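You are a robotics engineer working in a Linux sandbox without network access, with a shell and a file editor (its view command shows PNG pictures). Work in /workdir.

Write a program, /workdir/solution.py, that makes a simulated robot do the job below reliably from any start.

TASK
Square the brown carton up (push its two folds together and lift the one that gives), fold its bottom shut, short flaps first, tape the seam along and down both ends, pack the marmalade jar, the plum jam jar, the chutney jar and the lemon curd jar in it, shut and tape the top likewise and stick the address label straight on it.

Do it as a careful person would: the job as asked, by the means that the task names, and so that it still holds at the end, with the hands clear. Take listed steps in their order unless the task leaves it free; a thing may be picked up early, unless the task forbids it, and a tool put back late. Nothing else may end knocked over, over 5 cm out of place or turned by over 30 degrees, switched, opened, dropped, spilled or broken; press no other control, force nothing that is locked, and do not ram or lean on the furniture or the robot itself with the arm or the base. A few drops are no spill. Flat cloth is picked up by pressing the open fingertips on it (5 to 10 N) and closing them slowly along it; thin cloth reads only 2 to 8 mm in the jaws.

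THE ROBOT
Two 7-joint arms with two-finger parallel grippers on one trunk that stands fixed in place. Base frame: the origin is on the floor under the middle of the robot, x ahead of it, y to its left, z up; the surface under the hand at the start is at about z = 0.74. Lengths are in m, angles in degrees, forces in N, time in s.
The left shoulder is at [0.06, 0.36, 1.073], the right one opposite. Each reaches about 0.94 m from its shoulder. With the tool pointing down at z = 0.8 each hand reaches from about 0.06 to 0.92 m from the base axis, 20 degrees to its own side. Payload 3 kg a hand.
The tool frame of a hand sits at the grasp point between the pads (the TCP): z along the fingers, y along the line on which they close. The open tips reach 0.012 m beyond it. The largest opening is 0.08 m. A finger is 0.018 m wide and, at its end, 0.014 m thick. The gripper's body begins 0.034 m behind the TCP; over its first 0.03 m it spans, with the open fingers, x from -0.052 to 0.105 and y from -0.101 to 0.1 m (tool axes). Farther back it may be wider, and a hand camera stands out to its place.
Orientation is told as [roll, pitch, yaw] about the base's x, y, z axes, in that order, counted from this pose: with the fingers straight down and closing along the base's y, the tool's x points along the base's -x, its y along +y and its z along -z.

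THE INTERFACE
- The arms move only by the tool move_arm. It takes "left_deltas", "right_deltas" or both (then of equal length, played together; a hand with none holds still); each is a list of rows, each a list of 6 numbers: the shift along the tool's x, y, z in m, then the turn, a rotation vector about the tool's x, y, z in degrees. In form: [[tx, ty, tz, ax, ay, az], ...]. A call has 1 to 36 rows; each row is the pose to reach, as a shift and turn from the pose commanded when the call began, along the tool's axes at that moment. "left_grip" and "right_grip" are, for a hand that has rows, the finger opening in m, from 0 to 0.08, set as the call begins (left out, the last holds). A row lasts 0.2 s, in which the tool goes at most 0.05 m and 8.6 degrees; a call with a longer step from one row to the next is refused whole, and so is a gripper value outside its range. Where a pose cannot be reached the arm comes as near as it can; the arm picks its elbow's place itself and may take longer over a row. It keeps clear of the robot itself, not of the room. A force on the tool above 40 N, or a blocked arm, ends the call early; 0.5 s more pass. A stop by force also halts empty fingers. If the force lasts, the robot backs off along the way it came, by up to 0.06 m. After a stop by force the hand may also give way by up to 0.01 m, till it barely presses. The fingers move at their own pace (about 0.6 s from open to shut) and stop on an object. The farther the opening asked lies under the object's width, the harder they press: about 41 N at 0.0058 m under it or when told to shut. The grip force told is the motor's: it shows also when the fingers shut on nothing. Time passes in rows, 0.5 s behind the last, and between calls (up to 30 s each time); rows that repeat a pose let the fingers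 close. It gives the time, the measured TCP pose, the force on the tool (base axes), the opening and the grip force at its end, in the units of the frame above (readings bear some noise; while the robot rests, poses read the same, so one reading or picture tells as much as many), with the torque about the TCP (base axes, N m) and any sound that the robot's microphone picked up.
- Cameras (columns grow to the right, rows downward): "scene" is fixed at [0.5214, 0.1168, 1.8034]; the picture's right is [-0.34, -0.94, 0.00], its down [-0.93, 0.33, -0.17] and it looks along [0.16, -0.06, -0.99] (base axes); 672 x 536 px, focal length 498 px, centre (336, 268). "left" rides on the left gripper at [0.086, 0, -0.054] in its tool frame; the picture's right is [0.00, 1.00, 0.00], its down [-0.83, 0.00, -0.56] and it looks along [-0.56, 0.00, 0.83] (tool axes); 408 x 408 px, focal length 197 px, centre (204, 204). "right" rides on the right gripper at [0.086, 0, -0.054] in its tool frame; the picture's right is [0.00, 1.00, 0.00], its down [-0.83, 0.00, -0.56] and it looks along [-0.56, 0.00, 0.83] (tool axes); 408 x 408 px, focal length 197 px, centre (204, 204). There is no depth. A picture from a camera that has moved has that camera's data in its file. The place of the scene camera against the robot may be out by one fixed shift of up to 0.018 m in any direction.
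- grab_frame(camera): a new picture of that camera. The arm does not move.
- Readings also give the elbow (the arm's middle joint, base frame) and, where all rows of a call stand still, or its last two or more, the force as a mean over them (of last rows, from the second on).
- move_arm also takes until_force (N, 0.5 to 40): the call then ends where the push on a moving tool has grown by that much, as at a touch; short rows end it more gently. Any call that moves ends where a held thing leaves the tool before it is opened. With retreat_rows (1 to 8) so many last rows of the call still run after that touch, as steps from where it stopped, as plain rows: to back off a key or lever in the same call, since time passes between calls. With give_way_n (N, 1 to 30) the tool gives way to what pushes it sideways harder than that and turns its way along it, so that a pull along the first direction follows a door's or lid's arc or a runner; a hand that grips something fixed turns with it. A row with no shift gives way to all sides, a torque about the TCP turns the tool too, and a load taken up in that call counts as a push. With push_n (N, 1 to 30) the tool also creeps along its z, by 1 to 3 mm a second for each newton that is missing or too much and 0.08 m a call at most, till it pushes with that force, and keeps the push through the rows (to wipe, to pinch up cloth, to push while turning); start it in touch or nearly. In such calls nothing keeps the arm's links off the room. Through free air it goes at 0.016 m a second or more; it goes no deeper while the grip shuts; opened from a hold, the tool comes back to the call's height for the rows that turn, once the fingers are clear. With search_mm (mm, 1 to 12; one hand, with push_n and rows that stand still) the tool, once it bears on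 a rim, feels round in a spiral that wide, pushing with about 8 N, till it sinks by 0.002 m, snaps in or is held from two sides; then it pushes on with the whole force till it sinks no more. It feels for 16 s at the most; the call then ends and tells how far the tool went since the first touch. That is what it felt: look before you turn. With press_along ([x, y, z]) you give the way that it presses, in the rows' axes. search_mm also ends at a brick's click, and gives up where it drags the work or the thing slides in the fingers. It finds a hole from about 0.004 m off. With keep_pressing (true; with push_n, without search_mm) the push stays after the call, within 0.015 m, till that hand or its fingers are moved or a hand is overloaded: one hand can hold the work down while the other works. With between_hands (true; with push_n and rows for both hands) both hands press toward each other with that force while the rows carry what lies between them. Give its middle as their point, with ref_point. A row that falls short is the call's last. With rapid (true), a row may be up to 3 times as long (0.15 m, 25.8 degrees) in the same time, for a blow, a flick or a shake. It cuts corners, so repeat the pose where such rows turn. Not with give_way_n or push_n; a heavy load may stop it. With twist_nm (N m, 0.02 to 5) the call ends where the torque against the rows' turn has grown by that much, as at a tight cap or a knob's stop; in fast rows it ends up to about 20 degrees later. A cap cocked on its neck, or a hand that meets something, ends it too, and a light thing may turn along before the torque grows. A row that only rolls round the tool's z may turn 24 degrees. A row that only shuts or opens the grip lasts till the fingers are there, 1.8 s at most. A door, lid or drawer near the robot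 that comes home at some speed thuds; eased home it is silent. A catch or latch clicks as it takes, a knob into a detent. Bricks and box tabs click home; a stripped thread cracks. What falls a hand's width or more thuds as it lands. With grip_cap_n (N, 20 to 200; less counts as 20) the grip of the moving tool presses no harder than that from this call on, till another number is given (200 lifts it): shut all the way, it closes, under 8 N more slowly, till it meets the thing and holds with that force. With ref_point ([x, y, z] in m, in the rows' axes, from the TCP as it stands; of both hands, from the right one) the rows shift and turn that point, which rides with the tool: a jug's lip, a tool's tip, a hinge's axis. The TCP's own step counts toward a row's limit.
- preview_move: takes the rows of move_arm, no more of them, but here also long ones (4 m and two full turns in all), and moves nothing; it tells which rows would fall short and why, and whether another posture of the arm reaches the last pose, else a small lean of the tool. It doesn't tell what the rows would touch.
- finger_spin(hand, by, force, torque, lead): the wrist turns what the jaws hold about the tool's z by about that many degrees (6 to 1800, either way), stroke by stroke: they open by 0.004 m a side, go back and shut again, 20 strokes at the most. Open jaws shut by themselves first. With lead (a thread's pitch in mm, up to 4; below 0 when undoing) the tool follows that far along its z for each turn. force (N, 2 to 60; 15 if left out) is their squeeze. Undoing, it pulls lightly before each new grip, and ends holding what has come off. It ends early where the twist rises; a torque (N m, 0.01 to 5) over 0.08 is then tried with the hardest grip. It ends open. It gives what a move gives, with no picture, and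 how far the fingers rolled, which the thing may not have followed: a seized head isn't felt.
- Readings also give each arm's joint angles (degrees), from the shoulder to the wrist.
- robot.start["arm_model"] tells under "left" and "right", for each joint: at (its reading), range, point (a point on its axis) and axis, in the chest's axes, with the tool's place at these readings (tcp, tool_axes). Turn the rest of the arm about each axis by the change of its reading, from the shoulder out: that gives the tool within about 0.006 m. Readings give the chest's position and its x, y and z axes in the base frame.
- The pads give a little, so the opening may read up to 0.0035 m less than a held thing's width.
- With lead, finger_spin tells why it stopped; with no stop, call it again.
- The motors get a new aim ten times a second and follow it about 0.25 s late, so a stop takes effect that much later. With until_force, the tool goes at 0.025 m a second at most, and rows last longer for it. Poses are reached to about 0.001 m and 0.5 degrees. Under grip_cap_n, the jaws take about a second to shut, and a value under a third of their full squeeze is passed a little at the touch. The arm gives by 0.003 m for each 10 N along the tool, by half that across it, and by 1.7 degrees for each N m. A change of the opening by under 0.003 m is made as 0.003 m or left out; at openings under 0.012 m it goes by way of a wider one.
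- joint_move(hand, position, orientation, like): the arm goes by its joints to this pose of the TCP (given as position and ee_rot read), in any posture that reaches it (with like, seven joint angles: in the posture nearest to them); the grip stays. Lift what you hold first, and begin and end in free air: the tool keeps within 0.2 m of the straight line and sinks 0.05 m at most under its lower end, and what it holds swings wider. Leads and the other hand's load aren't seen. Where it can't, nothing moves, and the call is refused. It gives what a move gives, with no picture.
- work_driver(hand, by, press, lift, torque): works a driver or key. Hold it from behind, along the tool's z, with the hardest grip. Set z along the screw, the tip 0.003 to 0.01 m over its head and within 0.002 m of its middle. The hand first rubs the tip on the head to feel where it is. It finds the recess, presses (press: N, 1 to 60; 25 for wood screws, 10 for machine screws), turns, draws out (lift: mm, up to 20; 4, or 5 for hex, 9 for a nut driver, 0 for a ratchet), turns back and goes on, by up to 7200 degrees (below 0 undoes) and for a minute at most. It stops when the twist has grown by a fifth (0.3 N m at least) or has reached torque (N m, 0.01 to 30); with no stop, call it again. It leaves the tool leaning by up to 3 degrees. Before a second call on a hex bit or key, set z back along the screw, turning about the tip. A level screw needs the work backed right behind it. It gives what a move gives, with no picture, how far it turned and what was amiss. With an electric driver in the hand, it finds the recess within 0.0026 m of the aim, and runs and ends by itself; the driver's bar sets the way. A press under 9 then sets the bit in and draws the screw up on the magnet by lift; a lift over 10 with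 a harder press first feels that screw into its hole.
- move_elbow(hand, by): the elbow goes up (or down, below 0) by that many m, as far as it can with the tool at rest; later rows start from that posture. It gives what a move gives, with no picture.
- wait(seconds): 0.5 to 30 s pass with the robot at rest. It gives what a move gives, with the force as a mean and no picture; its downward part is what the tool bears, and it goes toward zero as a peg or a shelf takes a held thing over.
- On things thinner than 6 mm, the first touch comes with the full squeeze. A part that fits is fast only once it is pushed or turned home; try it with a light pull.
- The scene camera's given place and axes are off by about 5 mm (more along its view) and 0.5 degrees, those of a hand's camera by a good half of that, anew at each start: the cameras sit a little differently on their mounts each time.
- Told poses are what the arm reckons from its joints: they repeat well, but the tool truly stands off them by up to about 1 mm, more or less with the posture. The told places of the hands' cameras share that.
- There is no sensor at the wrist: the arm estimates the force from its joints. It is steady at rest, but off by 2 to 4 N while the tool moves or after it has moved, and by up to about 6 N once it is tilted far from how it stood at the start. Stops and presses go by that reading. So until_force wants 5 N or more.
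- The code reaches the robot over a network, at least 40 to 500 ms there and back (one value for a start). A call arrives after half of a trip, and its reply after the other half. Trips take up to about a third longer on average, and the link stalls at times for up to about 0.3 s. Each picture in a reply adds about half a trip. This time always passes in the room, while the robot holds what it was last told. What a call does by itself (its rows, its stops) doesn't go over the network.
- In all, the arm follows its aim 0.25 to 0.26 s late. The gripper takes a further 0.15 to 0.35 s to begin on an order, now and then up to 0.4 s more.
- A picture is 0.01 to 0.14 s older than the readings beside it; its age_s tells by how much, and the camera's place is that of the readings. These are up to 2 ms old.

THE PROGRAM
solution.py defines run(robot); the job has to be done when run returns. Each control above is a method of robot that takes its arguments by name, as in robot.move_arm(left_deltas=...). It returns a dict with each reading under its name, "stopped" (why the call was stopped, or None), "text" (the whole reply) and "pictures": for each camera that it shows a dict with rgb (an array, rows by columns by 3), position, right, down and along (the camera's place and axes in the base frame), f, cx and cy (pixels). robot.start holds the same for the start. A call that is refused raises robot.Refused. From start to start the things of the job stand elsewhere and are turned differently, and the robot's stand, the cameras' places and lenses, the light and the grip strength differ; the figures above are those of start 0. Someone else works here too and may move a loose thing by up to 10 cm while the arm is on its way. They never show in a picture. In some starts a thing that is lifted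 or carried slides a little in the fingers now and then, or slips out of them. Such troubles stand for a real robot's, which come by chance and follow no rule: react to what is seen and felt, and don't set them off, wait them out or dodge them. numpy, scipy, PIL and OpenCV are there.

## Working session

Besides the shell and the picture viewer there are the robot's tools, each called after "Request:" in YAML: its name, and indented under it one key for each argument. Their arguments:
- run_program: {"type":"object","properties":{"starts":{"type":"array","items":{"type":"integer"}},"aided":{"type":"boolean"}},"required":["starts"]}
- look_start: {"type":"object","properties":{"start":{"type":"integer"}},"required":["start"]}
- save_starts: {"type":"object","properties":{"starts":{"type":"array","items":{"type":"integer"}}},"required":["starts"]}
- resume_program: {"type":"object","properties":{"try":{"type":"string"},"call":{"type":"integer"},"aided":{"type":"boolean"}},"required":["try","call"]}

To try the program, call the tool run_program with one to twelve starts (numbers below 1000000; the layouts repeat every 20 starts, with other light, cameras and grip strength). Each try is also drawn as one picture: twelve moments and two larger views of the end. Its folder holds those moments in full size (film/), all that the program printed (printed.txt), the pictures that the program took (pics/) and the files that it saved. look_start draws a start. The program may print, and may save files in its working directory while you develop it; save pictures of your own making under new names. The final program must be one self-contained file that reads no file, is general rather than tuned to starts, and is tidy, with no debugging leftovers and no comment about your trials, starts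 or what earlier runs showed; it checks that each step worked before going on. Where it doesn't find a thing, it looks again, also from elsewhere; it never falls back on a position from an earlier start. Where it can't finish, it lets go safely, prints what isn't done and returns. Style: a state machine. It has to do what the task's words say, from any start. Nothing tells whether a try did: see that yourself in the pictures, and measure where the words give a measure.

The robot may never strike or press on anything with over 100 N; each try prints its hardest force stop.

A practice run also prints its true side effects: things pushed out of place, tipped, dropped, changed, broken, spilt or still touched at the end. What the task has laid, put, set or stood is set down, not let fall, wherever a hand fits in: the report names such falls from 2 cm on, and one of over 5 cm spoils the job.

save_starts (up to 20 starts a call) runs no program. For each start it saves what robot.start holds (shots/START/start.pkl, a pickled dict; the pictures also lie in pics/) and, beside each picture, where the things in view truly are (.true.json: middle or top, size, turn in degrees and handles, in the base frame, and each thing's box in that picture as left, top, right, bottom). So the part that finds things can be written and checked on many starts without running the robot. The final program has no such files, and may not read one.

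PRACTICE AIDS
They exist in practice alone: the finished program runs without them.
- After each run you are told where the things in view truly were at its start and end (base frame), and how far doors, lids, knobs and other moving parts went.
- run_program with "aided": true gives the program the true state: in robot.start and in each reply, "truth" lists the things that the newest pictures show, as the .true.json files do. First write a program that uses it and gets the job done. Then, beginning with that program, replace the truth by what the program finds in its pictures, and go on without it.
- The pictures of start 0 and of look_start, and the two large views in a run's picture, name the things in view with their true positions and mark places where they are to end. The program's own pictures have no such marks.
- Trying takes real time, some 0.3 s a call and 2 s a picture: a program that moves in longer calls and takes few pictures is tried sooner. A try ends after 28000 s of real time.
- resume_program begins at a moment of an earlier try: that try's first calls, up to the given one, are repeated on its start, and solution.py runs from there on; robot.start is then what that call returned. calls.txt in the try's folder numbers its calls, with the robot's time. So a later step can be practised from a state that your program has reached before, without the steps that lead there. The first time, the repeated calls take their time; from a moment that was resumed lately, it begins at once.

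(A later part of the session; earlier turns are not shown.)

```bash
cd /workdir; cat src/d_things.py src/e_arms.py
```

```text
# ---------------------------------------------------------------- the things of the job

LENGTH, WIDTH, CARD = .21, .15, .0033
WALL, FLAP, SHORT_HINGE = .0505, .076, .047
END, FLAT, TAPE_WIDTH = .1085, 2.3, .048
JAR_TOP, JAR_AXIS, LABEL_HEIGHT = .798, .766, .815
LID_TINT = {'marmalade': (85, 60), 'plum jam': (25, 0), 'chutney': (35, 28), 'lemon curd': (35, 130)}
LABEL_LENGTH, LABEL_WIDTH = .114, .076

GUN = (Shape().patch(circle(.037, .038, .009), .797, 'red').patch(circle(.054, .038, .009), .797, 'tape', margin=.006)
       .patch(oblong(-.153, -.035, -.028, -.005), .777, 'red'))
TRAY = Shape().patch(oblong(-.09, .09, -.09, .09), .752, 'tray', margin=.006)
LEAFLET = Shape().patch(oblong(0, .04, -.21, .21), .742, 'white', margin=.006)
LID = Shape().patch(circle(.0235), JAR_TOP, 'lid')
LUMP = Shape().patch(circle(.028), .768, 'jam', edge=0, margin=.012)


def label_shape(height):
    corners = oblong(-LABEL_LENGTH / 2, LABEL_LENGTH / 2, -LABEL_WIDTH / 2, LABEL_WIDTH / 2)
    return Shape().patch(corners, height, 'white', edge=1, margin=.003)


LABEL = label_shape(LABEL_HEIGHT)


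class JarShape(Shape):
    """A jar round an axis that points to its lid. Its outline depends on where it is seen from."""

    def __init__(self, height, axis):
        super().__init__()
        self.middle, self.axis = UP * height, axis
        self.marks = self.seen_from(vec(.1, .1, 2))

    def seen_from(self, eye):
        sight = unit(eye - self.middle)
        side = unit(np.cross(self.axis, sight))
        front, near_end = np.cross(side, self.axis), np.sign(sight @ self.axis)

        def arc(station, way=1, radius=.0232):
            return [self.middle + station * self.axis + radius * (side * cosd(a) + way * front * sind(a))
                    for a in range(0, 181, 20)]
        shape, rim = Shape(), arc(.027, -near_end) + arc(-.026, near_end, .022)[::-1]
        for start, end in pairwise(rim + rim[:1]):
            shape.border(start, end, 'jam', .004 * unit(np.cross(sight, end - start)))
        for station in (.027 * near_end, .017, .003, -.016):
            for start, end in pairwise(arc(station)[1:-1]):
                shape.line(start, end)
        for station, weight in ((.022, 3), (.012, -1), (-.021, -2)):
            shape.add(arc(station)[1:-1], UP, COLOURS.index('gold'), weight)
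        if near_end > 0:
            shape.add(arc(.027, 1, .013)[::2] + arc(.027, -1, .013)[1::2], UP, COLOURS.index('lid'), sight @ self.axis)
        return shape.marks


STANDING_JAR, LYING_JAR = JarShape(.771, UP), JarShape(JAR_AXIS, vec(1, 0, 0))


@dataclass(frozen=True)
class Jar(Place):
    """Where a jar is. The heading of a lying one points to its lid."""
    lying: bool = False


@dataclass(frozen=True)
class Carton:
    """The carton as a tube with flaps. Lying, its working end points at the robot; standing, it points up.

    skew is the angle between neighbouring walls. flaps are the working end's near, far, left and right
    flaps, in degrees inward from straight. tape lists the halves of its seam that are taped (-1 is the
    left one, 1 the right one). sealed says that the other end is taped shut.
    """
    place: Place
    standing: bool = False
    sealed: bool = False
    skew: float = FLAT
    flaps: tuple = (0, 0, 0, 0)
    tape: tuple = ()

    @property
    def rim(self):
        """Height of the standing carton's upper hinges."""
        return TABLE + 2 * WALL + (.002 if self.sealed else FLAP)

    @property
    def top(self):
        return self.place.at(z=self.rim)

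    def with_flap(self, index, angle):
        return replace(self, flaps=(*self.flaps[:index], angle, *self.flaps[index + 1:]))

    @cached_property
    def shape(self):
        u, w = vec(1, 0, 0), vec(0, 1, 0)
        if self.standing:
            deep, axis, middle = w, UP, UP * (self.rim - WALL)
        else:
            deep, axis, middle = UP, -w, UP * (TABLE + CARD + WIDTH / 2 * sind(self.skew))
        long, short = u * LENGTH, (u * cosd(self.skew) + deep * sind(self.skew)) * WIDTH
        sides = ((long, -short, WALL), (-long, short, WALL), (-short, -long, SHORT_HINGE), (short, long, SHORT_HINGE))
        shape = Shape()
        for (run, offset, hinge), angle in zip(sides, self.flaps):
            outward = unit(np.cross(run, axis))
            start = middle + (offset - run) / 2 + outward * CARD / 2
            shape.panel(start - axis * hinge, run, 2 * hinge * axis)
            start, run = start + .003 * unit(run), run - .006 * unit(run)
            shape.panel(start + axis * hinge, run, FLAP * (axis * cosd(angle) - outward * sind(angle)))
            if not self.sealed:
                shape.panel(start - axis * hinge, run, -FLAP * axis)
        for side in self.tape:
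            for outward in (-w, w):
                corner = vec(side * END, 0, self.rim + CARD) + outward * TAPE_WIDTH / 2
                for end in (corner * (0, 1, 1), corner - UP * .055):
                    shape.border(corner, end, 'tape', -.006 * outward)
        return shape


def table_edge(pictures):
    """How far ahead the table begins."""
    xs = np.arange(.15, .7, .002)
    points = grid(xs, np.arange(-.4, .2, .01), TABLE)
    warmth = np.median([picture.sample(picture.rgb[..., 0] - picture.rgb[..., 2], points) for picture in pictures], (0, 1))
    return xs[np.argmax(warmth > .7 * (WOOD[0] - WOOD[2]))]


def evidence(pictures, carton, shifts=np.zeros((1, 3)), sigma=BROAD):
    """How much speaks for a carton, for each shift. Edges that should show and do not count against it."""
    score, in_view = agreement(pictures, carton.shape, carton.place, shifts, sigma)
    return score - .04 * in_view


def likeliest(pictures, cartons, play, sigma):
    """The one of some cartons that fits best, if each may lie off its place by some play."""
    shifts = grid(*[play * vec(0, -1, 1)] * 2).reshape(-1, 3)
    scores = np.array([evidence(pictures, carton, shifts, sigma) for carton in cartons])
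    best, shift = np.unravel_index(np.argmax(scores), scores.shape)
    place = cartons[best].place
    return replace(cartons[best], place=Place(*(place.at() + shifts[shift])[:2], place.yaw))


def fit_carton(pictures, carton, reach, swing):
    """The carton's place, skew and flaps as the pictures show them, sought from a guess."""
    carton = replace(carton, place=candidates(pictures, carton.shape, carton.place, reach, swing, .005, BROAD)[0][0])
    for spread, play, sigma in ((1, .005, BROAD), (.2, .001, SHARP)):
        if not carton.sealed:
            skews = np.unique(np.clip(carton.skew + spread * np.arange(-40, 41, 4), FLAT, 94))
            carton = likeliest(pictures, [replace(carton, skew=skew) for skew in skews], play, sigma)
        for index, most in enumerate((90, 90, 105, 105) if carton.standing and not carton.tape else ()):
            angles = np.unique(np.clip(carton.flaps[index] + spread * np.arange(-180, 181, 5), -95, most))
            carton = likeliest(pictures, [carton.with_flap(index, angle) for angle in angles], 0, sigma)
        carton = replace(carton, place=refine(pictures, carton.shape, carton.place, 3)[0])
    return carton


def recognise(pictures, guesses, reach, swing):
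    """The carton that fits best, sought from each guess, and the share of it that the pictures confirm."""
    carton = likeliest(pictures, [fit_carton(pictures, guess, reach, swing) for guess in guesses], 0, SHARP)
    score, in_view = agreement(pictures, carton.shape, carton.place)
    return carton, score[0] / max(in_view, 1)


def taped(picture, carton, side):
    """Whether tape runs from the middle of the seam to one end of the carton and down its wall."""
    line = [(u, .002) for u in np.arange(-.01, .1, .003)] + [(END, z) for z in np.arange(-.006, -.05, -.003)]
    points = np.array([[carton.place.at(side * u, w, carton.rim + z) for u, z in line] for w in (-.015, .015, -.035, .035)])
    shades = np.log(picture.sample(blur(picture.rgb, .8), points) + 3)
    bare = np.linalg.norm(shades[:2] - shades[2:], axis=2) < .1
    return all(np.convolve(row, np.ones(4)).max() < 4 for row in bare)


def band(picture, colour, points, across, width):
    """How far to the side of some points a band of one colour runs, and how distinct it is."""
    offsets = np.arange(-.07, .07, .001)
    shares = picture.sample(picture.colours[colour], np.array(points)[:, None] + offsets[:, None] * across)
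    profile = np.sort(shares, 0)[-3:].mean(0)
    margin = np.ones(6) / -12
    scores = np.correlate(profile, np.hstack([margin, np.ones(round(width / .001)) * .001 / width, margin]), 'same')
    return offsets[np.argmax(scores)], scores.max()


def spots(picture, shape, near, reach, count, taboo):
    """The places around another and outside some blocks where a round shape of a jar's size fits best."""
    steps = np.arange(-reach, reach, .004)
    shifts = grid(steps, steps).reshape(-1, 3)
    scores = agreement([picture], shape, Place(near.x, near.y), shifts, BROAD)[0]
    for block in taboo:
        scores[block.distance(near.at() + shifts) < .015] = -np.inf
    for _ in range(count):
        best = shifts[np.argmax(scores)]
        yield Place(near.x + best[0], near.y + best[1])
        scores[np.linalg.norm(shifts - best, axis=1) < .044] = -np.inf


def jar_at(picture, near):
    """The jar close to a place, as it stands or lies, and how well it shows."""
    place, standing = locate([picture], STANDING_JAR, Place(near.x, near.y), .02, 0)
    fallen, lying = best_of(locate([picture], LYING_JAR, Place(near.x, near.y, yaw), .02, 90) for yaw in (0, 180))
    if lying > standing + .02:
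        return Jar(fallen.x, fallen.y, fallen.yaw, True), lying
    place, lid = locate([picture], LID, place, .01, 0)
    return Jar(place.x, place.y), min(lid, 1.5 * standing)


def find_jar(picture, near, taboo):
    """The jar close to a place, or else the likeliest one farther off and outside some blocks, if any."""
    jar, quality = jar_at(picture, near)
    if quality < .22:
        found = [jar_at(picture, spot) for shape in (LID, LUMP) for spot in spots(picture, shape, near, .3, 4, taboo)]
        jar, quality = best_of((jar, quality * all(block.distance(jar.at()) > 0 for block in taboo)) for jar, quality in found)
    return jar if quality > .22 else None


def shows_lid(picture, jar):
    """Whether the end of a lying jar that its heading points to is checked."""
    steps = np.linspace(-.013, .013, 27)
    end = jar.at(.027, z=JAR_AXIS) + steps[:, None, None] * UP + steps[:, None] * jar.w
    shade = np.log(picture.sample(picture.rgb[..., 2], end) + 10)
    return np.median(abs(blur(shade, .7) - blur(shade, 3))) > .13


def name_jars(picture, places, names):
    """The place of each named jar, told by the colour of its lid."""
    def tint(place):
        steps = np.linspace(-.013, .013, 14)
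        lid = picture.sample(picture.rgb, grid(place.x + steps, place.y + steps, JAR_TOP)).reshape(-1, 3)
        return -np.diff(lid[lid.sum(1) <= np.percentile(lid.sum(1), 40)].mean(0))
    unlike = [[np.linalg.norm(tint(place) - LID_TINT[name]) for place in places] for name in names]
    return {names[row]: places[col] for row, col in zip(*linear_sum_assignment(unlike))}


# ---------------------------------------------------------------- the two arms

SHOULDER = {'left': vec(.06, .36, 1.073), 'right': vec(.06, -.36, 1.073)}
PARKED = {'left': (vec(.45, .15, 1.1), down()), 'right': (vec(.48, -.55, 1.1), down())}
WRIST_MIDDLE = {'left': -60, 'right': 40}
EASY_POSTURE = [10, -5, 5, 125, 0, 60, 15]
EASY_REACH, LEAST_REACH = .77, {'left': .38, 'right': .3}


def wrist_from_shoulder(hand, pose):
    return backed(pose, .21)[0] - SHOULDER[hand]


def overreach(hand, pose):
    """By how much a pose lies farther off than the arm goes with ease."""
    return max(0, np.linalg.norm(wrist_from_shoulder(hand, pose)) - EASY_REACH)


def facing(hand, axes):
    """The yaw of a tool, counted within the turn that this hand's wrist has."""
    _, _, z, w = Rotation.from_matrix(axes @ DOWNWARD).as_quat()
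    return WRIST_MIDDLE[hand] + wrap(2 * math.degrees(math.atan2(z, w)) - WRIST_MIDDLE[hand])


class Arms:
    """Moves the hands through poses given in the base frame. A pose is (position, axes)."""

    def __init__(self, robot):
        self.robot = robot
        self.reading = robot.start
        self.aim = {hand: self.pose(hand) for hand in HANDS}

    def pose(self, hand):
        axes = Rotation.from_euler('xyz', self.reading[hand + '_ee_rot'], degrees=True).as_matrix() @ DOWNWARD
        return vec(*self.reading[hand + '_position']), axes

    def gap(self, hand):
        return self.reading[hand + '_finger_gap']

    def accept(self, *hands):
        """Go on from where the hands have come to."""
        for hand in hands:
            self.aim[hand] = self.pose(hand)

    def divide(self, paths, step, twist):
        """Cuts the paths into rows, so that the hands pass their n-th poses together."""
        rows = {hand: [] for hand in paths}
        last = {hand: self.aim[hand] for hand in paths}
        for leg in range(max(map(len, paths.values()))):
            goal = {hand: path[min(leg, len(path) - 1)] for hand, path in paths.items()}
            count = math.ceil(max(max(np.linalg.norm(goal[hand][0] - last[hand][0]) / step,
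                                      angle_between(last[hand][1], goal[hand][1]) / twist, .1) for hand in paths))
            for hand in paths:
                (start, axes), (end, final) = last[hand], goal[hand]
                rows[hand] += [(start + (end - start) * share, between(axes, final, share))
                               for share in np.arange(1, count + 1) / count]
            last = goal
        return rows

    def move(self, paths, grips=None, step=.045, twist=8, **options):
        """Follows the paths. Returns True if a touch that was asked for ended the move."""
        rows = self.divide(paths, step, twist)
        grips = {hand + '_grip': float(gap) for hand, gap in (grips or {}).items() if gap is not None}
        for first in range(0, len(next(iter(rows.values()))), 36):
            batch = {hand: poses[first:first + 36] for hand, poses in rows.items()}
            deltas = {hand + '_deltas': [self.delta(hand, pose) for pose in poses] for hand, poses in batch.items()}
            self.reading = self.robot.move_arm(**deltas, **grips, **options)
            grips = {}
            if self.reading['stopped']:
                self.accept(*HANDS)
                if 'until_force' in options:
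                    return True
                raise Setback(self.reading['stopped'])
            for hand, poses in batch.items():
                self.aim[hand] = poses[-1]
                if 'push_n' in options:
                    self.accept(hand)
                elif any(key.startswith(hand + ' hand out of reach') for key in self.reading):
                    self.accept(hand)
                    (place, axes), (wanted, final) = self.aim[hand], poses[-1]
                    if np.linalg.norm(place - wanted) > .005 or angle_between(axes, final) > 3:
                        raise OutOfReach(f'the {hand} hand cannot reach {np.round(wanted, 2)}')
        return False

    def delta(self, hand, pose):
        start, axes = self.aim[hand]
        return [*(axes.T @ (pose[0] - start)).tolist(),
                *Rotation.from_matrix(axes.T @ pose[1]).as_rotvec(degrees=True).tolist()]

    def go(self, hand, *poses, grip=None, **options):
        return self.move({hand: poses}, {hand: grip}, **options)

    def both(self, *pairs, grip=None, **options):
        self.move(dict(zip(HANDS, zip(*pairs))), dict.fromkeys(HANDS, grip), **options)

    def travel(self, left=None, right=None, grips=(None, None)):
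        """Goes through free air, as far as each arm reaches and turning its wrist the way round that it can."""
        paths = {}
        for hand, goal in zip(HANDS, (left, right)):
            if goal is not None:
                inward = -unit(wrist_from_shoulder(hand, goal) * (1, 1, 0))
                start, goal = self.aim[hand], moved(goal, overreach(hand, goal) * inward)
                yaws = [facing(hand, axes) for _, axes in (start, goal)]
                halfway = down(np.mean(yaws)) if np.ptp(yaws) > 120 else between(start[1], goal[1], .5)
                paths[hand] = [((start[0] + goal[0]) / 2, halfway), goal]
        self.move(paths, {hand: gap for hand, gap in zip(HANDS, grips) if hand in paths})

    def winding(self, hand):
        """How far an arm is twisted about its upper arm or forearm."""
        return np.abs(self.reading[hand + '_joint angles'])[[2, 4]].max()

    def park(self, *hands):
        """Takes the hands aside and unwinds their arms."""
        with suppress(OutOfReach):
            self.travel(**{hand: PARKED[hand] for hand in hands})
        for hand in hands:
            if self.winding(hand) > 25 or np.linalg.norm(self.aim[hand][0] - PARKED[hand][0]) > .01:
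                self.reading = self.robot.joint_move(hand=hand, position=PARKED[hand][0].tolist(),
                                                     orientation=[0, 0, 0], like=EASY_POSTURE)
                self.accept(hand)

    def grip(self, hand, gap, rows=4, **options):
        self.go(hand, *[self.aim[hand]] * rows, grip=gap, **options)
        return self.gap(hand)

    def press(self, hand, force, *poses, **options):
        """Bears down with a force, on the spot or along a path."""
        downward = (self.aim[hand][1].T @ -UP).tolist()
        self.go(hand, *(poses or [self.aim[hand]] * 4), push_n=force, press_along=downward, **options)

    def let_up(self, hand, height):
        """Ends a press. The arm gave way under it, so its aim is read anew once it rests in the air."""
        self.go(hand, *[above(self.aim[hand], height)] * 4, step=.03)
        self.accept(hand)

    def touch(self, hand, direction, travel, step=.003):
        """Feels its way along a direction. Returns True at a touch."""
        return self.go(hand, moved(self.aim[hand], direction * travel), step=step, until_force=5)
```

```bash
cd /workdir; cat src/f_poses.py src/g_room.py
```

```text
# ---------------------------------------------------------------- where the hands go
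# Functions for both hands give the left and the right hand's pose.

FRONT_TIP, BACK_PAD = (.009, 0, .012), (-.009, 0, .005)
GUN_HEIGHT, GUN_HANDLE, GUN_ROLLER = .769, vec(-.048, -.0165, 0), vec(.142, -.05, 0)
USUAL_DROOP = 25
STRADDLE = .06
SLOTS = [(.041, -.033), (.041, .033), (-.041, -.033), (-.041, .033)]


def end_views(place, height):
    """Both cameras looking down at the carton from beyond its ends."""
    place = replace(place, yaw=np.clip(place.yaw, -130, -70))
    return [(place.at(side * .12, z=height), down(place.yaw + 90 + 90 * side)) for side in SIDES]


def beside_folds(carton, inward, left_height, right_height):
    """Shut fingers at the two folds of the flat or barely opened carton."""
    place, half = carton.place, (LENGTH + WIDTH * cosd(carton.skew)) / 2 - inward
    right_height += WIDTH * max(0, sind(carton.skew) - sind(8))
    return [tip_at(place.at(-half, z=TABLE + left_height), leaning(place.u, 5, place.u), FRONT_TIP),
            tip_at(place.at(half, z=TABLE + right_height), leaning(place.u, 4, place.u), BACK_PAD)]


def on_folds(place, skew, tilt, squeeze):
    """Shut fingers on the two folds of the lying carton, whose left fold is lifted by a tilt."""
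    u, opened = place.u, min(1, skew / 60)
    base = LENGTH * (u * cosd(tilt) - UP * sind(tilt))
    span = base + WIDTH * (u * cosd(skew - tilt) + UP * sind(skew - tilt))
    left, along = place.at(-span @ u / 2, z=TABLE + .0045 - base[2]), unit(span)
    return [tip_at(left + along * (squeeze / 2 - .002 * opened) - UP * .001,
                   leaning(u, max(5, skew - tilt - 27), u), FRONT_TIP),
            tip_at(left + span - along * (squeeze / 2 - .003 * opened),
                   leaning(u, max(4, math.degrees(math.asin(along[2]))), u), BACK_PAD)]


def tipping(carton, goal, angle):
    """The left hand pinching the upper flap of the lying carton and tipping it up by an angle."""
    share, bend = min(angle / 70, 1), np.interp(angle, [0, 28], [12, 0])
    place = carton.place.toward(goal, share)
    far, height = WALL + (CARD if carton.sealed else FLAP), WIDTH * sind(carton.skew) + .005
    lift = np.interp(angle, [0, 30, 70, 90], [.006, .02, .02, .003])
    pivot = place.at(WIDTH / 2 * cosd(carton.skew) - .05, far - (far + height / 2) * share, TABLE + lift)
    pinch = -place.w * (far + WALL + .06 * cosd(bend)) + UP * (height + .06 * sind(bend))
    ahead, aside, _ = carton.place.at(0, -.11) - SHOULDER['left']
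    pointing = heading(place.yaw + 90 - np.clip(carton.place.yaw + 70 - math.degrees(math.atan2(aside, ahead)), 5, 40))
    return (pivot + turn(place.u, -angle) @ pinch,
            turn(place.u, -max(angle, 28)) @ tool_axes(pointing, np.cross(UP, pointing)))


def before_tipping(carton):
    """The left hand just short of the upper flap of the lying carton."""
    pinch = tipping(carton, carton.place, 0)
    return moved(pinch, -.055 * unit(pinch[1][:, 2] * (1, 1, 0)) + UP * .01)


def tumbling(place, angle, gap, lift=0.):
    """Shut fingertips on both end walls of the bottom-up carton, rolling it away by an angle."""
    u, half_height, half_width = place.u, WALL + FLAP / 2, WIDTH / 2 + CARD / 2
    middle = place.at(z=TABLE + half_height * cosd(angle) + half_width * sind(angle) + lift)
    spot = middle + turn(u, -angle) @ (UP * (half_height - .02) - place.w * (half_width - .02))
    return [tip_at(spot + side * u * (END + gap), turn(u, 65 - angle) @ tool_axes(-side * u, UP), (0, 0, .012))
            for side in SIDES]


def behind_flap(hinge, outward, angle, face, radius, thickness):
    """The middle of a fingertip that holds a flap at an angle; the finger's face leans out by face."""
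    def along(a):
        return UP * cosd(a) - outward * sind(a)
    if angle < -face:
        return hinge + FLAP * along(angle) - (FLAP - radius) * along(-face) + thickness * along(-face - 90)
    return hinge + radius * along(angle) + thickness * along(angle - 90)


def short_opening(angle):
    """The hands are shut under a short flap that hangs outward, where room is scarce, and open after that."""
    return OPEN if angle > -25 else 0


def folding_short(carton, angle, gap=0.):
    """The inner finger of each hand behind a short flap."""
    lean = np.interp(angle, [-40, 30, 130, 165], [13, 20, 20, 13])
    radius = np.interp(angle, [0, 90, 120, 165], [.058, .042, .04, .028])
    poses = []
    for side in SIDES:
        outward = side * carton.place.u
        point = behind_flap(carton.top + outward * .104 - UP * .004, outward, angle, lean - 11, radius, .009)
        finger = (0, side * (.007 + short_opening(angle) / 2), .005)
        poses.append(tip_at(point + outward * gap, leaning(-outward, lean, -carton.place.w), finger))
    return poses


def folding_long(carton, angle, gap=0., right_shift=0.):
    """Shut fingers behind the long flaps, the left hand at the near one."""
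    lean, radius = np.interp(angle, [-40, 30], [30, 42]), np.interp(angle, [0, 90], [.058, .048])
    poses = []
    for side, shift in zip(SIDES, (0, right_shift)):
        outward = side * carton.place.w
        point = behind_flap(carton.place.at(shift, side * WIDTH / 2, carton.rim), outward, angle, lean, radius, .011)
        poses.append(tip_at(point + outward * gap, leaning(-outward, lean, outward), (0, 0, .004)))
    return poses


def spreading(carton, long, angle):
    """Shut fingers inside the long or the short flaps, holding them at an angle."""
    across, half, drop, lean = (carton.place.w, .074, 0, 22) if long else (carton.place.u, .104, .004, 15)
    return [tip_at(carton.top - UP * drop + outward * (half - .06 * sind(angle) - .012 * cosd(angle))
                   + UP * (.06 * cosd(angle) - .012 * sind(angle)), leaning(-outward, lean, outward), (0, 0, .004))
            for outward in (-across, across)]


def holding_short(carton, height):
    """The open right hand with one finger on each short flap."""
    return carton.place.at(0, .046, carton.rim + height), leaning(-carton.place.w, 17, carton.place.w)


def straddling(carton, height, w=0.):
    """The left hand at the left end with one finger on each long flap."""
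    return tip_at(carton.place.at(-.078, w, carton.rim + .002 + height),
                  leaning(carton.place.u, 28, -carton.place.u), FRONT_TIP)


def straddling_near(carton, angle):
    """The straddling hand with its near finger behind the near flap."""
    return straddling(carton, .045 * cosd(angle) + .002 * sind(angle),
                      (STRADDLE - WIDTH) / 2 + .045 * sind(angle) - .002 * cosd(angle))


def gripping_gun(handle, gun_axes, droop):
    """The right hand on the gun, whose nose has sunk about the pads by a droop."""
    return handle, gun_axes @ turn(vec(0, 1, 0), -droop) @ DOWNWARD


def gun_at_rest(place):
    return gripping_gun(place.at(*GUN_HANDLE[:2], GUN_HEIGHT), turn(UP, place.yaw), 0)


def taping(carton, u, z, pitch, droop):
    """The gun upright over the seam, with its roller's axis at u and z from the middle of the top."""
    nose = -carton.place.u * cosd(pitch) - UP * sind(pitch)
    axes = tool_axes(carton.place.w, nose)
    return gripping_gun(carton.place.at(u, 0, carton.rim + z) + axes @ (GUN_HANDLE - GUN_ROLLER), axes, droop)


def across_jar(jar, height=0.):
    """The left hand across a lying jar, leaning over its lid."""
    return jar.at(.01, z=JAR_AXIS + .002 + height), leaning(-jar.u, 20, jar.u)


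def righting_jar(place):
    """The left hand that took a lying jar, leaning so that the jar stands."""
    return place.at(z=JAR_TOP - .014), leaning(heading(-120), 63, UP)


def pinching(point, yaw, pitch=50):
    """Fingers pointing along a heading and downward, closing on something level."""
    return point, leaning(heading(yaw), pitch, heading(yaw + 90))


def label_spot(carton):
    return carton.place.shifted(w=.03)


def lowering_label(carton, height):
    """The left hand at a height over the top, with the hanging label's far end over its place."""
    back = np.interp(height, [.03, .05, .07, .084], [.102, .095, .084, .073])
    return pinching(label_spot(carton).at(.055 - back, z=carton.rim + .002 + height), carton.place.yaw)


def dabbing(carton, u, w, height):
    """The shut right hand at a height over a point of the label."""
    return label_spot(carton).at(u, w, carton.rim + .0155 + height), leaning(-carton.place.u, 10, carton.place.u)


# ---------------------------------------------------------------- room to work in

HAND_HULL = np.array([(0, y, .012) for y in (-.02, .02)]
                     + [(x, y, z) for x in (-.02, .02) for y in np.linspace(-.1, .1, 9) for z in (-.036, -.11)]
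                     + [(-.052, 0, -.045), (.075, 0, -.05), (.108, 0, -.05), (.108, 0, -.08)]
                     + [(x, y, -.21) for x in (-.05, .05) for y in (-.05, .05)])


def hull_of(poses):
    return np.vstack([point + HAND_HULL @ axes.T for point, axes in poses])


@dataclass(frozen=True)
class Block:
    """Something to keep clear of: a box with rounded corners, which may slope away along its u."""
    place: Place
    half_u: float
    half_w: float
    top: float
    rounding: float = .02
    slope: float = 0.

    def distance(self, points):
        u, w, z = np.moveaxis((points - self.place.at()) @ turn(UP, self.place.yaw), -1, 0)
        beyond = abs(u - self.slope * z) - self.half_u, abs(w) - self.half_w
        return np.maximum(np.hypot(*np.maximum(np.add(beyond, self.rounding), 0)) - self.rounding, z + TABLE - self.top)


def outline(carton):
    """Points round the room that the carton takes up on the table."""
    place, steps = carton.place, np.linspace(-1, 1, 17)
    if not carton.standing:
        half_u, half_w = (LENGTH + WIDTH * cosd(carton.skew)) / 2, WALL + FLAP
        return np.array([place.at(u * half_u, w * half_w) for u in steps for w in steps if 1 in (abs(u), abs(w))])
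    points = [place.at(u, w) for u, w in circle(.15)]
    if carton.sealed and not carton.tape:
        spread, z = .065, carton.rim - .04
        points += [place.at(side * (LENGTH / 2 + spread), step * WIDTH / 2, z) for side in SIDES for step in steps]
        points += [place.at(step * LENGTH / 2, side * (WIDTH / 2 + spread), z) for side in SIDES for step in steps]
    return np.array(points)


# What the hands do at each of the carton's sites, as pairs of poses, and where that is easiest.

def at_flat_site(carton):
    return [beside_folds(carton, -.008, .003, .009)]


def at_lying_site(carton):
    folds = [] if carton.sealed else [on_folds(carton.place, 120, 28, 0), on_folds(carton.place, 56, 1, -.04)]
    rolled = [tumbling(carton.place, 90, .02)] if carton.sealed else []
    return folds + rolled + [(before_tipping(carton), None)]


def at_bench(carton):
    flaps = -70 if carton.sealed else 0
    return ([fold(carton, angle, .025) for fold in (folding_short, folding_long) for angle in (flaps, 30)]
            + [(tipping(carton, carton.place, angle), None) for angle in (75, 90)]
            + [spreading(carton, long, -130) for long in (True, False) if carton.sealed] + at_tape_site(carton))


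def at_tape_site(carton):
    return [(straddling(carton, 0), taping(carton, -.02, .014, 55, USUAL_DROOP)), ((carton.top, down()), None)]


def at_tumble_site(carton):
    return [tumbling(carton.place, 0, .02)]


def at_label_site(carton):
    return [(lowering_label(carton, .03), dabbing(carton, .04, 0, 0))]


EASIEST = {at_flat_site: Place(.5, -.22, -100), at_lying_site: Place(.51, -.22, -113), at_bench: Place(.47, -.22, -119),
           at_tape_site: Place(.47, -.22, -114), at_tumble_site: Place(.48, -.22, -104),
           at_label_site: Place(.47, -.22, -114)}


@dataclass
class Room:
    """What stands round the carton."""
    edge: float
    leaflet: Place
    tray: Place
    label: Place
    gun: Place
    jars: dict

    @property
    def feeder(self):
        return Block(self.label.shifted(.015), .072, .06, LABEL_HEIGHT)

    def blocks(self, but=None):
        """The leaflet, the feeder, the gun and the jars, but for a named one."""
        return [Block(self.leaflet.shifted(.1), .1, .215, 1.005, slope=.75), self.feeder,
                Block(self.gun.shifted(.038, .009), .054, .054, .797, .054), Block(self.gun.shifted(.09, -.04), .066, .024, .797),
                Block(self.gun.shifted(-.085, -.017), .07, .02, .781),
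                *(Block(jar, .024, .024, JAR_TOP, .024) for name, jar in self.jars.items() if name != but)]

    def free_spot(self, name):
        """The place on the tray with the most room for standing a fallen jar up."""
        def clearance(spot):
            hull = hull_of((across_jar(spot), righting_jar(spot)))
            return min(.025, *(block.distance(hull).min() for block in self.blocks(name)))
        return max((Jar(self.tray.x + x, self.tray.y + y, 90, True) for x in (-.02, -.04) for y in (0, .035, -.035)), key=clearance)

    def strain(self, carton, work, shifts=np.zeros((1, 3))):
        """How awkward some work is with the carton at its place, for each shift of it."""
        poses = [(hand, pose) for pair in work(carton) for hand, pose in zip(HANDS, pair) if pose is not None]
        hulls = np.vstack([outline(carton), hull_of(pose for _, pose in poses)])
        blocks = self.blocks() + [Block(self.tray, .09, .09, .752)]
        clearance = np.min([block.distance(hulls + shifts[:, None]).min(1) for block in blocks], 0)
        reaches = np.array([np.linalg.norm(wrist_from_shoulder(hand, pose) + shifts, axis=1) for hand, pose in poses])
        cramped = vec(*(LEAST_REACH[hand] for hand, _ in poses))[:, None] - reaches
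        x, y, _ = (carton.place.at() + shifts).T
        easiest = EASIEST[work]
        faults = ((.015 - clearance) / .004, (reaches.max(0) - .76) / .01, cramped.max(0) / .01,
                  (self.edge + .085 - x) / .01)
        return (sum(np.maximum(fault, 0) ** 2 for fault in faults)
                + ((x - easiest.x) / .04) ** 2 + ((y - easiest.y) / .07) ** 2 + ((carton.place.yaw - easiest.yaw) / 7) ** 2)

    def site(self, carton, work):
        """The place where a carton suits some work best."""
        easiest, found = EASIEST[work], []
        shifts = grid(np.arange(-.08, .2, .01), np.arange(-.14, .18, .01)).reshape(-1, 3)
        for yaw in easiest.yaw + np.arange(-32, 21, 4):
            strains = self.strain(replace(carton, place=replace(easiest, yaw=yaw)), work, shifts)
            found.append((Place(*(easiest.at() + shifts[np.argmin(strains)])[:2], yaw), -strains.min()))
        return best_of(found)[0]

    def better_site(self, carton, work):
        """The best place for some work, if it is worth shoving the carton there."""
        site = self.site(carton, work)
        return site if self.strain(carton, work) > self.strain(replace(carton, place=site), work) + 3 else None
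```

```bash
cd /workdir; sed -n 1,330p src/h_job.py
```

```text
# ---------------------------------------------------------------- the job

STATIONS = [(vec(.38, .2, 1.2), vec(.38, -.32, 1.2)), (vec(.55, .2, 1.15), vec(.55, -.32, 1.15)),
            (vec(.33, .1, 1.1), vec(.33, -.42, 1.1))]
STAGES = ('square the carton up', 'fold and tape its bottom', 'pack the jars', 'shut and tape its top', 'stick the label on')
MOST_TRIES = 10


class Job:
    """A state machine. Each state is a method that returns the next one's name.

    A state that moves the carton leaves guesses of how it may now lie or stand. The state 'inspect' looks,
    finds which came true and chooses from that what to do next, so a step that failed is done again.
    """

    def __init__(self, robot):
        self.robot = robot
        self.arms = Arms(robot)
        self.first_view = robot.start['pictures']['right'], self.arms.pose('right')
        self.cameras = {}
        self.room = self.carton = self.goal = None
        self.guesses = []
        self.history = []
        self.stage = 0
        self.loads = {}
        self.has_label = False
        self.droop = USUAL_DROOP
        self.gun_home = None
        self.free_slots = list(SLOTS)

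    def run(self):
        state = 'survey'
        while state != 'done':
            self.history.append((state, self.stage))
            if state != 'inspect' and self.tries(state) > MOST_TRIES or self.tries('recover') > MOST_TRIES:
                return self.give_up()
            try:
                state = getattr(self, state)()
            except (Setback, self.robot.Refused) as trouble:
                print(f'{state}: {trouble}')
                state = 'recover'
        print('The carton is packed, taped and labelled.')

    def tries(self, state):
        return self.history.count((state, self.stage))

    def expect(self, **changes):
        """Notes what the carton should come to; it may also stay as it is."""
        self.guesses = [replace(self.carton, **changes), self.carton]

    # ------------------------------------------------------------ looking

    def look(self, hand):
        shot, tool = self.robot.grab_frame(camera=hand)['pictures'][hand], self.arms.pose(hand)
        if hand not in self.cameras:
            self.cameras[hand] = calibration(shot, tool)
        return Picture(shot, tool, self.arms.gap(hand), *self.cameras[hand])

    def overview(self, hand):
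        """A picture of one side of the table, from another place after each setback."""
        station = STATIONS[self.tries('recover') % len(STATIONS)][HANDS.index(hand)]
        self.arms.travel(**{hand: (station, down())}, grips=(OPEN, OPEN))
        return self.look(hand)

    def home_in(self, hand, name, place, hover, find):
        """Hovers over a thing till it shows where it is expected, and gives that place."""
        for _ in range(4):
            self.arms.travel(**{hand: hover(place)}, grips=(OPEN, OPEN))
            seen = find(self.look(hand), place) or find(self.overview(hand), place)
            if not seen:
                break
            if seen.distance(place) < .012:
                return seen
            place = seen
        raise Setback(f'the {name} is not to be found')

    def survey(self):
        left, right = (self.overview(hand) for hand in HANDS)
        flat = best_of(locate([right], Carton(Place()).shape, Place(x, -.22, -90), .11, 180) for x in (.42, .64))
        gun = locate([right], GUN, Place(.55, -.52), .25, 60)
        tray = locate([left], TRAY, Place(.5, .15), .25, 45)
        label = locate([left], LABEL, Place(.68, .12), .22, 45)
        for name, (_, quality), least in (('carton', flat, .09), ('tape gun', gun, .25), ('tray', tray, .2), ('label', label, .18)):
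            if quality < least:
                raise Setback(f'the {name} is not to be seen')
        edge = table_edge([left, right])
        leaflet, quality = locate([right, Picture(*self.first_view, OPEN, *self.cameras['right'])],
                                  LEAFLET, Place(.75, -.22), .2, 25)
        self.room = Room(edge, leaflet if quality > .2 else Place(edge + .44, flat[0].y), tray[0], label[0], gun[0], {})
        lids = [locate([left], LID, spot, .005, 0)[0] for spot in spots(left, LID, tray[0], .2, len(LID_TINT), [self.room.feeder])]
        self.room.jars = name_jars(left, [Jar(lid.x, lid.y) for lid in lids], list(LID_TINT))
        self.guesses = [Carton(flat[0])]
        return 'inspect'

    def find_carton(self, hands):
        """Looks at the carton from beyond its ends and takes the guess that came true. Gives the pictures."""
        height = max(guess.rim + .19 if guess.standing else TABLE + .33 for guess in self.guesses)
        views = dict(zip(HANDS, end_views(self.guesses[0].place, height + .04 * (self.tries('recover') % 2))))
        views = {hand: views[hand] for hand in hands}
        for hand in views:
            if self.arms.winding(hand) > 90:
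                self.arms.park(hand)
        self.arms.travel(**views, grips=(OPEN, OPEN))
        pictures = {hand: self.look(hand) for hand in views}
        for reach, swing in ((.03, 20), (.15, 60)):
            carton, quality = recognise(list(pictures.values()), self.guesses, reach, swing)
            if quality > .08:
                self.carton, self.guesses = carton, [carton]
                return pictures
        raise Setback('the carton is not to be seen')

    def inspect(self):
        """Sees how the carton is, and so what is to be done next."""
        pictures = self.find_carton([hand for hand in HANDS if hand not in self.loads])
        if not self.carton.standing:
            return self.next_while_lying()
        if self.carton.sealed and self.free_slots:
            return self.next_while_packing(list(pictures.values()))
        return self.next_while_shutting(pictures) if self.stage < 4 else self.next_while_labelling(pictures)

    def at_site(self, work, state):
        """The state, or first a shove to a place that suits it better."""
        shoves = [done for done, _ in self.history[-6:] if done == 'shove']
        self.goal = self.room.better_site(self.carton, work) if len(shoves) < 3 else None
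        return 'shove' if self.goal else state

    def next_while_lying(self):
        if self.carton.skew > 15:
            return 'stand' if self.carton.skew > 45 else 'square'
        at_best = replace(self.carton, place=self.room.site(self.carton, at_flat_site))
        if self.room.strain(at_best, at_flat_site) > 12 and not self.gun_home:
            return 'make_room'
        return self.at_site(at_flat_site, 'square')

    def next_while_packing(self, pictures):
        carton, self.stage = self.carton, 2
        if max(carton.flaps[:2]) > -45:
            return 'spread_long'
        if max(carton.flaps[2:]) > -45:
            return 'spread_short'
        self.free_slots = [slot for slot in SLOTS if locate(pictures, LID, carton.place.shifted(*slot), .01, 0)[1] < .1]
        return 'pack' if self.free_slots else 'inspect'

    def next_while_shutting(self, pictures):
        carton = self.carton
        long, short = carton.flaps[:2], carton.flaps[2:]
        self.stage = max(self.stage, 3 if carton.sealed else 1)
        if carton.tape:
            doubted = pictures if self.tries('lay_tape') < 5 else {}
            bare = [side for hand, side in zip(HANDS, SIDES)
                    if side not in carton.tape or hand in doubted and not taped(pictures[hand], carton, side)]
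            if bare:
                self.carton = replace(carton, tape=tuple(side for side in SIDES if side not in bare))
                return self.at_site(at_tape_site, 'hold_down') if 1 in bare else 'turn_round'
        elif min(long) > (70 if carton.sealed else 33):
            return 'hold_down'
        if self.loads:
            return 'return_gun'
        if carton.tape:
            if self.gun_home and self.tries('tidy_gun') < 2:
                return 'tidy_gun'
            return self.next_while_labelling(pictures) if carton.sealed else self.at_site(at_tumble_site, 'tumble')
        if max(long) < 15 and np.mean(short) < (48 if carton.sealed else 80) and self.tries('fold_short') < 3:
            return 'fold_short'
        return 'shut_top' if carton.sealed else 'fold_long'

    def next_while_labelling(self, pictures):
        self.stage = 4
        spot = label_spot(self.carton)
        place, quality = locate(list(pictures.values()), label_shape(self.carton.rim + .002), spot, .03, 25)
        if quality < .2:
            return self.at_site(at_label_site, 'take_label')
        if abs(place.yaw - spot.yaw) > 5:
            print('The label is not straight.')
        self.arms.park(*HANDS)
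        return 'done'

    # ------------------------------------------------------------ turning the carton

    def shove(self, half_turn=False):
        """Slides the carton to the goal with an open hand on it. Circling lets it turn with the hand."""
        arms, start, goal = self.arms, self.carton.place, self.goal
        swing = 1.04 * (goal.yaw + 180 * half_turn - start.yaw)
        laps = max(2, round(abs(swing) / 25))
        top = .014 + (self.carton.rim if self.carton.standing else TABLE + 2 * CARD + WIDTH * sind(self.carton.skew))
        beyond = max(overreach('left', (end.at(z=top), down())) for end in (start, goal))
        far = beyond > (.05 if not self.carton.standing else 0) and not (self.loads or half_turn)
        hand, other, yaw = ('right', 'left', 60) if far else ('left', 'right', -90)
        off_middle = 0 if far or self.carton.standing else -beyond

        def pose(share, z):
            radius = .014 * min(1, 1.5 * laps * share, 1.5 * laps * (1 - share))
            return (start.toward(goal, share).at(off_middle, z=z) + radius * heading(360 * laps * share),
                    down(yaw + swing * (share - .5)))
        self.expect(place=goal, tape=tuple(-side if half_turn else side for side in self.carton.tape))
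        arms.travel(**{hand: pose(0, top + .12), other: None if self.loads else PARKED[other]}, grips=(OPEN, OPEN))
        arms.go(hand, pose(0, top + .02))
        arms.go(hand, pose(0, top + .005), step=.006)
        arms.touch(hand, -UP, .015, step=.002)
        arms.press(hand, 12)
        arms.press(hand, 12, *(pose(share, arms.aim[hand][0][2]) for share in np.linspace(0, 1, 9 * laps + 1)[1:]))
        arms.let_up(hand, .08)
        return 'inspect'

    def turn_round(self):
        self.goal = self.room.site(self.carton, at_tape_site)
        return self.shove(half_turn=True)

    def square(self):
        """Pushes the folds together, lifting the right one, and folds the tube over so that it stays open."""
        arms, carton = self.arms, self.carton
        place = carton.place
        arms.travel(*beside_folds(carton, -.008, .15, .15), (0, 0))
        seen = fit_carton([self.look(hand) for hand in HANDS], carton, .12, 30)
        if seen.place.distance(place) > .01 or abs(seen.place.yaw - place.yaw) > 4:
            self.guesses = [seen, carton]
            return 'inspect'
        goal = self.room.site(replace(carton, skew=60), at_lying_site)
        self.expect(place=goal, skew=60)
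        arms.both(beside_folds(carton, -.008, .025, .03))
        arms.both(beside_folds(carton, -.008, .003, .009), step=.008)
        arms.both(beside_folds(carton, .005, .003, .009), beside_folds(carton, .005, .006, .028),
                  beside_folds(carton, .009, .006, .028), step=.004)
        opening = [on_folds(place.toward(goal, np.interp(skew, [50, 120], [0, 1])), skew,
                            np.interp(skew, [8, 25, 60, 76, 120], [1, 2, 4, 8, 28]),
                            np.interp(skew, [8, 20, 40, 80], [.018, .012, .008, .004]))
                   for skew in (*range(10, 20, 2), *range(20, 35, 3), *range(36, 121, 4)) if skew > carton.skew + 3]
        easing = [on_folds(goal, skew, np.interp(skew, [55, 76, 120], [1, 6, 28]), 0) for skew in range(116, 54, -4)]
        arms.both(*opening, *easing, step=.02, twist=6)
        loose = [moved(pose, side * goal.u * .02) for side, pose in zip(SIDES, easing[-1])]
        arms.both(raised(loose, .02), [above(loose[0], .24), above(loose[1], .14)])
        return 'inspect'

    def stand(self):
        """Tips the lying carton up by its upper flap, so that its open end points up."""
        arms, carton = self.arms, self.carton
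        goal = self.room.site(replace(carton, standing=True), at_bench)
        self.expect(place=goal, standing=True)
        arms.travel(above(before_tipping(carton), .14), PARKED['right'], (OPEN, OPEN))
        with suppress(OutOfReach):
            arms.go('left', before_tipping(carton))
        arms.go('left', tipping(carton, goal, 0), step=.02)
        if not .001 < arms.grip('left', 0, rows=5) < .01:
            raise Setback('the flap is not between the fingers')
        arms.go('left', *(tipping(carton, goal, angle) for angle in np.linspace(0, 90, 19)[1:]))
        arms.grip('left', .04)
        arms.go('left', backed(arms.aim['left'], .1))
        arms.park('left')
        return 'inspect'

    def tumble(self):
        """Rolls the taped carton onto its side between the fingertips."""
        arms, start = self.arms, self.carton.place
        lying = Carton(start, sealed=True, skew=90)
        goal = self.room.site(lying, at_lying_site)
        self.guesses = [replace(lying, place=goal), self.carton]
        arms.travel(*[(start.at(side * .22, z=self.carton.rim + .14), down(start.yaw + 90)) for side in SIDES], (0, 0))
        arms.both(tumbling(start, 0, .05, .06), tumbling(start, 0, .015))
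        arms.both(tumbling(start, 0, -.004), step=.005)
        arms.both(*(tumbling(start.toward(goal, angle / 90), angle, -.004, .01) for angle in range(0, 91, 10)), step=.02)
        arms.both(tumbling(goal, 90, -.004), tumbling(goal, 90, .015), step=.005)
        arms.both(tumbling(goal, 90, .04, .14))
        arms.park(*HANDS)
        return 'inspect'

    # ------------------------------------------------------------ flaps

    def fold(self, poses, start, end, opening=lambda angle: 0):
        """Brings both hands down outside two flaps, folds them in and lets them go."""
        outside = poses(self.carton, start, .025)
        self.arms.travel(*raised(outside, .12), [opening(start)] * 2)
        self.arms.both(outside)
        for grip, angles in groupby(sweep(start, end), opening):
            self.arms.both(*(poses(self.carton, angle) for angle in angles), grip=grip, step=.015)
        self.arms.both(*(poses(self.carton, angle) for angle in sweep(end, 30, 20)), step=.025)
        self.arms.both(raised(poses(self.carton, 30), .11))
        return 'inspect'

    def fold_short(self):
        """Folds the short flaps in as far as there is room, since they spring back."""
        end, rest = (120, 54) if self.carton.sealed else (168, 98)
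        self.expect(skew=90, flaps=(*self.carton.flaps[:2], rest, rest))
        return self.fold(folding_short, min(self.carton.flaps[2:]), end, short_opening)

    def fold_long(self):
        self.expect(flaps=(47, 47, 98, 98))
        return self.fold(folding_long, min(self.carton.flaps[:2]), 92)

    def spread(self, long):
        """Bends two flaps outward, out of the way of the hand with a jar."""
        arms, flaps = self.arms, self.carton.flaps
        self.expect(flaps=(-69, -69, *flaps[2:]) if long else (*flaps[:2], -69, -69))
        start = max(0, *(flaps[:2] if long else flaps[2:])) + 8
        arms.travel(*raised(spreading(self.carton, long, start), .08), (0, 0))
        arms.both(*(spreading(self.carton, long, angle) for angle in sweep(start, -100)), step=.015)
        arms.both(*(spreading(self.carton, long, angle) for angle in sweep(-110, -130)), step=.005, until_force=12)
        arms.both(spreading(self.carton, long, -100), raised(spreading(self.carton, long, -80), .12), step=.025)
        return 'inspect'

    def spread_long(self):
        return self.spread(True)

    def spread_short(self):
        return self.spread(False)

    def shut_top(self):
        """Folds the top's long flaps over the short ones, and ends with the left hand holding both down."""
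        arms, carton = self.arms, self.carton
        near, far = carton.flaps[:2]

        def poses(angle, gap=0.):
            return folding_long(carton, angle, gap, .045)
        self.carton = replace(carton, flaps=(24, 24, 90, 90))
        self.guesses = [self.carton, carton]
        arms.travel(above(poses(near, .02)[0], .12), holding_short(carton, .12), (0, OPEN))
        if near < 15:
            arms.both((poses(near, .02)[0], holding_short(carton, .07)))
            arms.go('right', holding_short(carton, -.017), step=.015)
        else:
            arms.go('left', poses(near, .02)[0])
        arms.go('left', *(poses(angle)[0] for angle in sweep(near, 45)), step=.02)
        arms.go('right', holding_short(carton, .1), step=.025)
        arms.go('right', above(poses(far, .02)[1], .09), poses(far, .02)[1], grip=0)
        arms.go('right', *(poses(angle)[1] for angle in sweep(far, 45)), step=.02)
        arms.both(*(poses(angle) for angle in sweep(52, 88)), step=.015)
        arms.press('right', 12)
        arms.go('left', poses(60)[0], poses(30)[0], above(poses(15)[0], .05), step=.025)
        arms.go('left', above(straddling_near(carton, 10), .06), straddling_near(carton, 10), grip=STRADDLE)
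```

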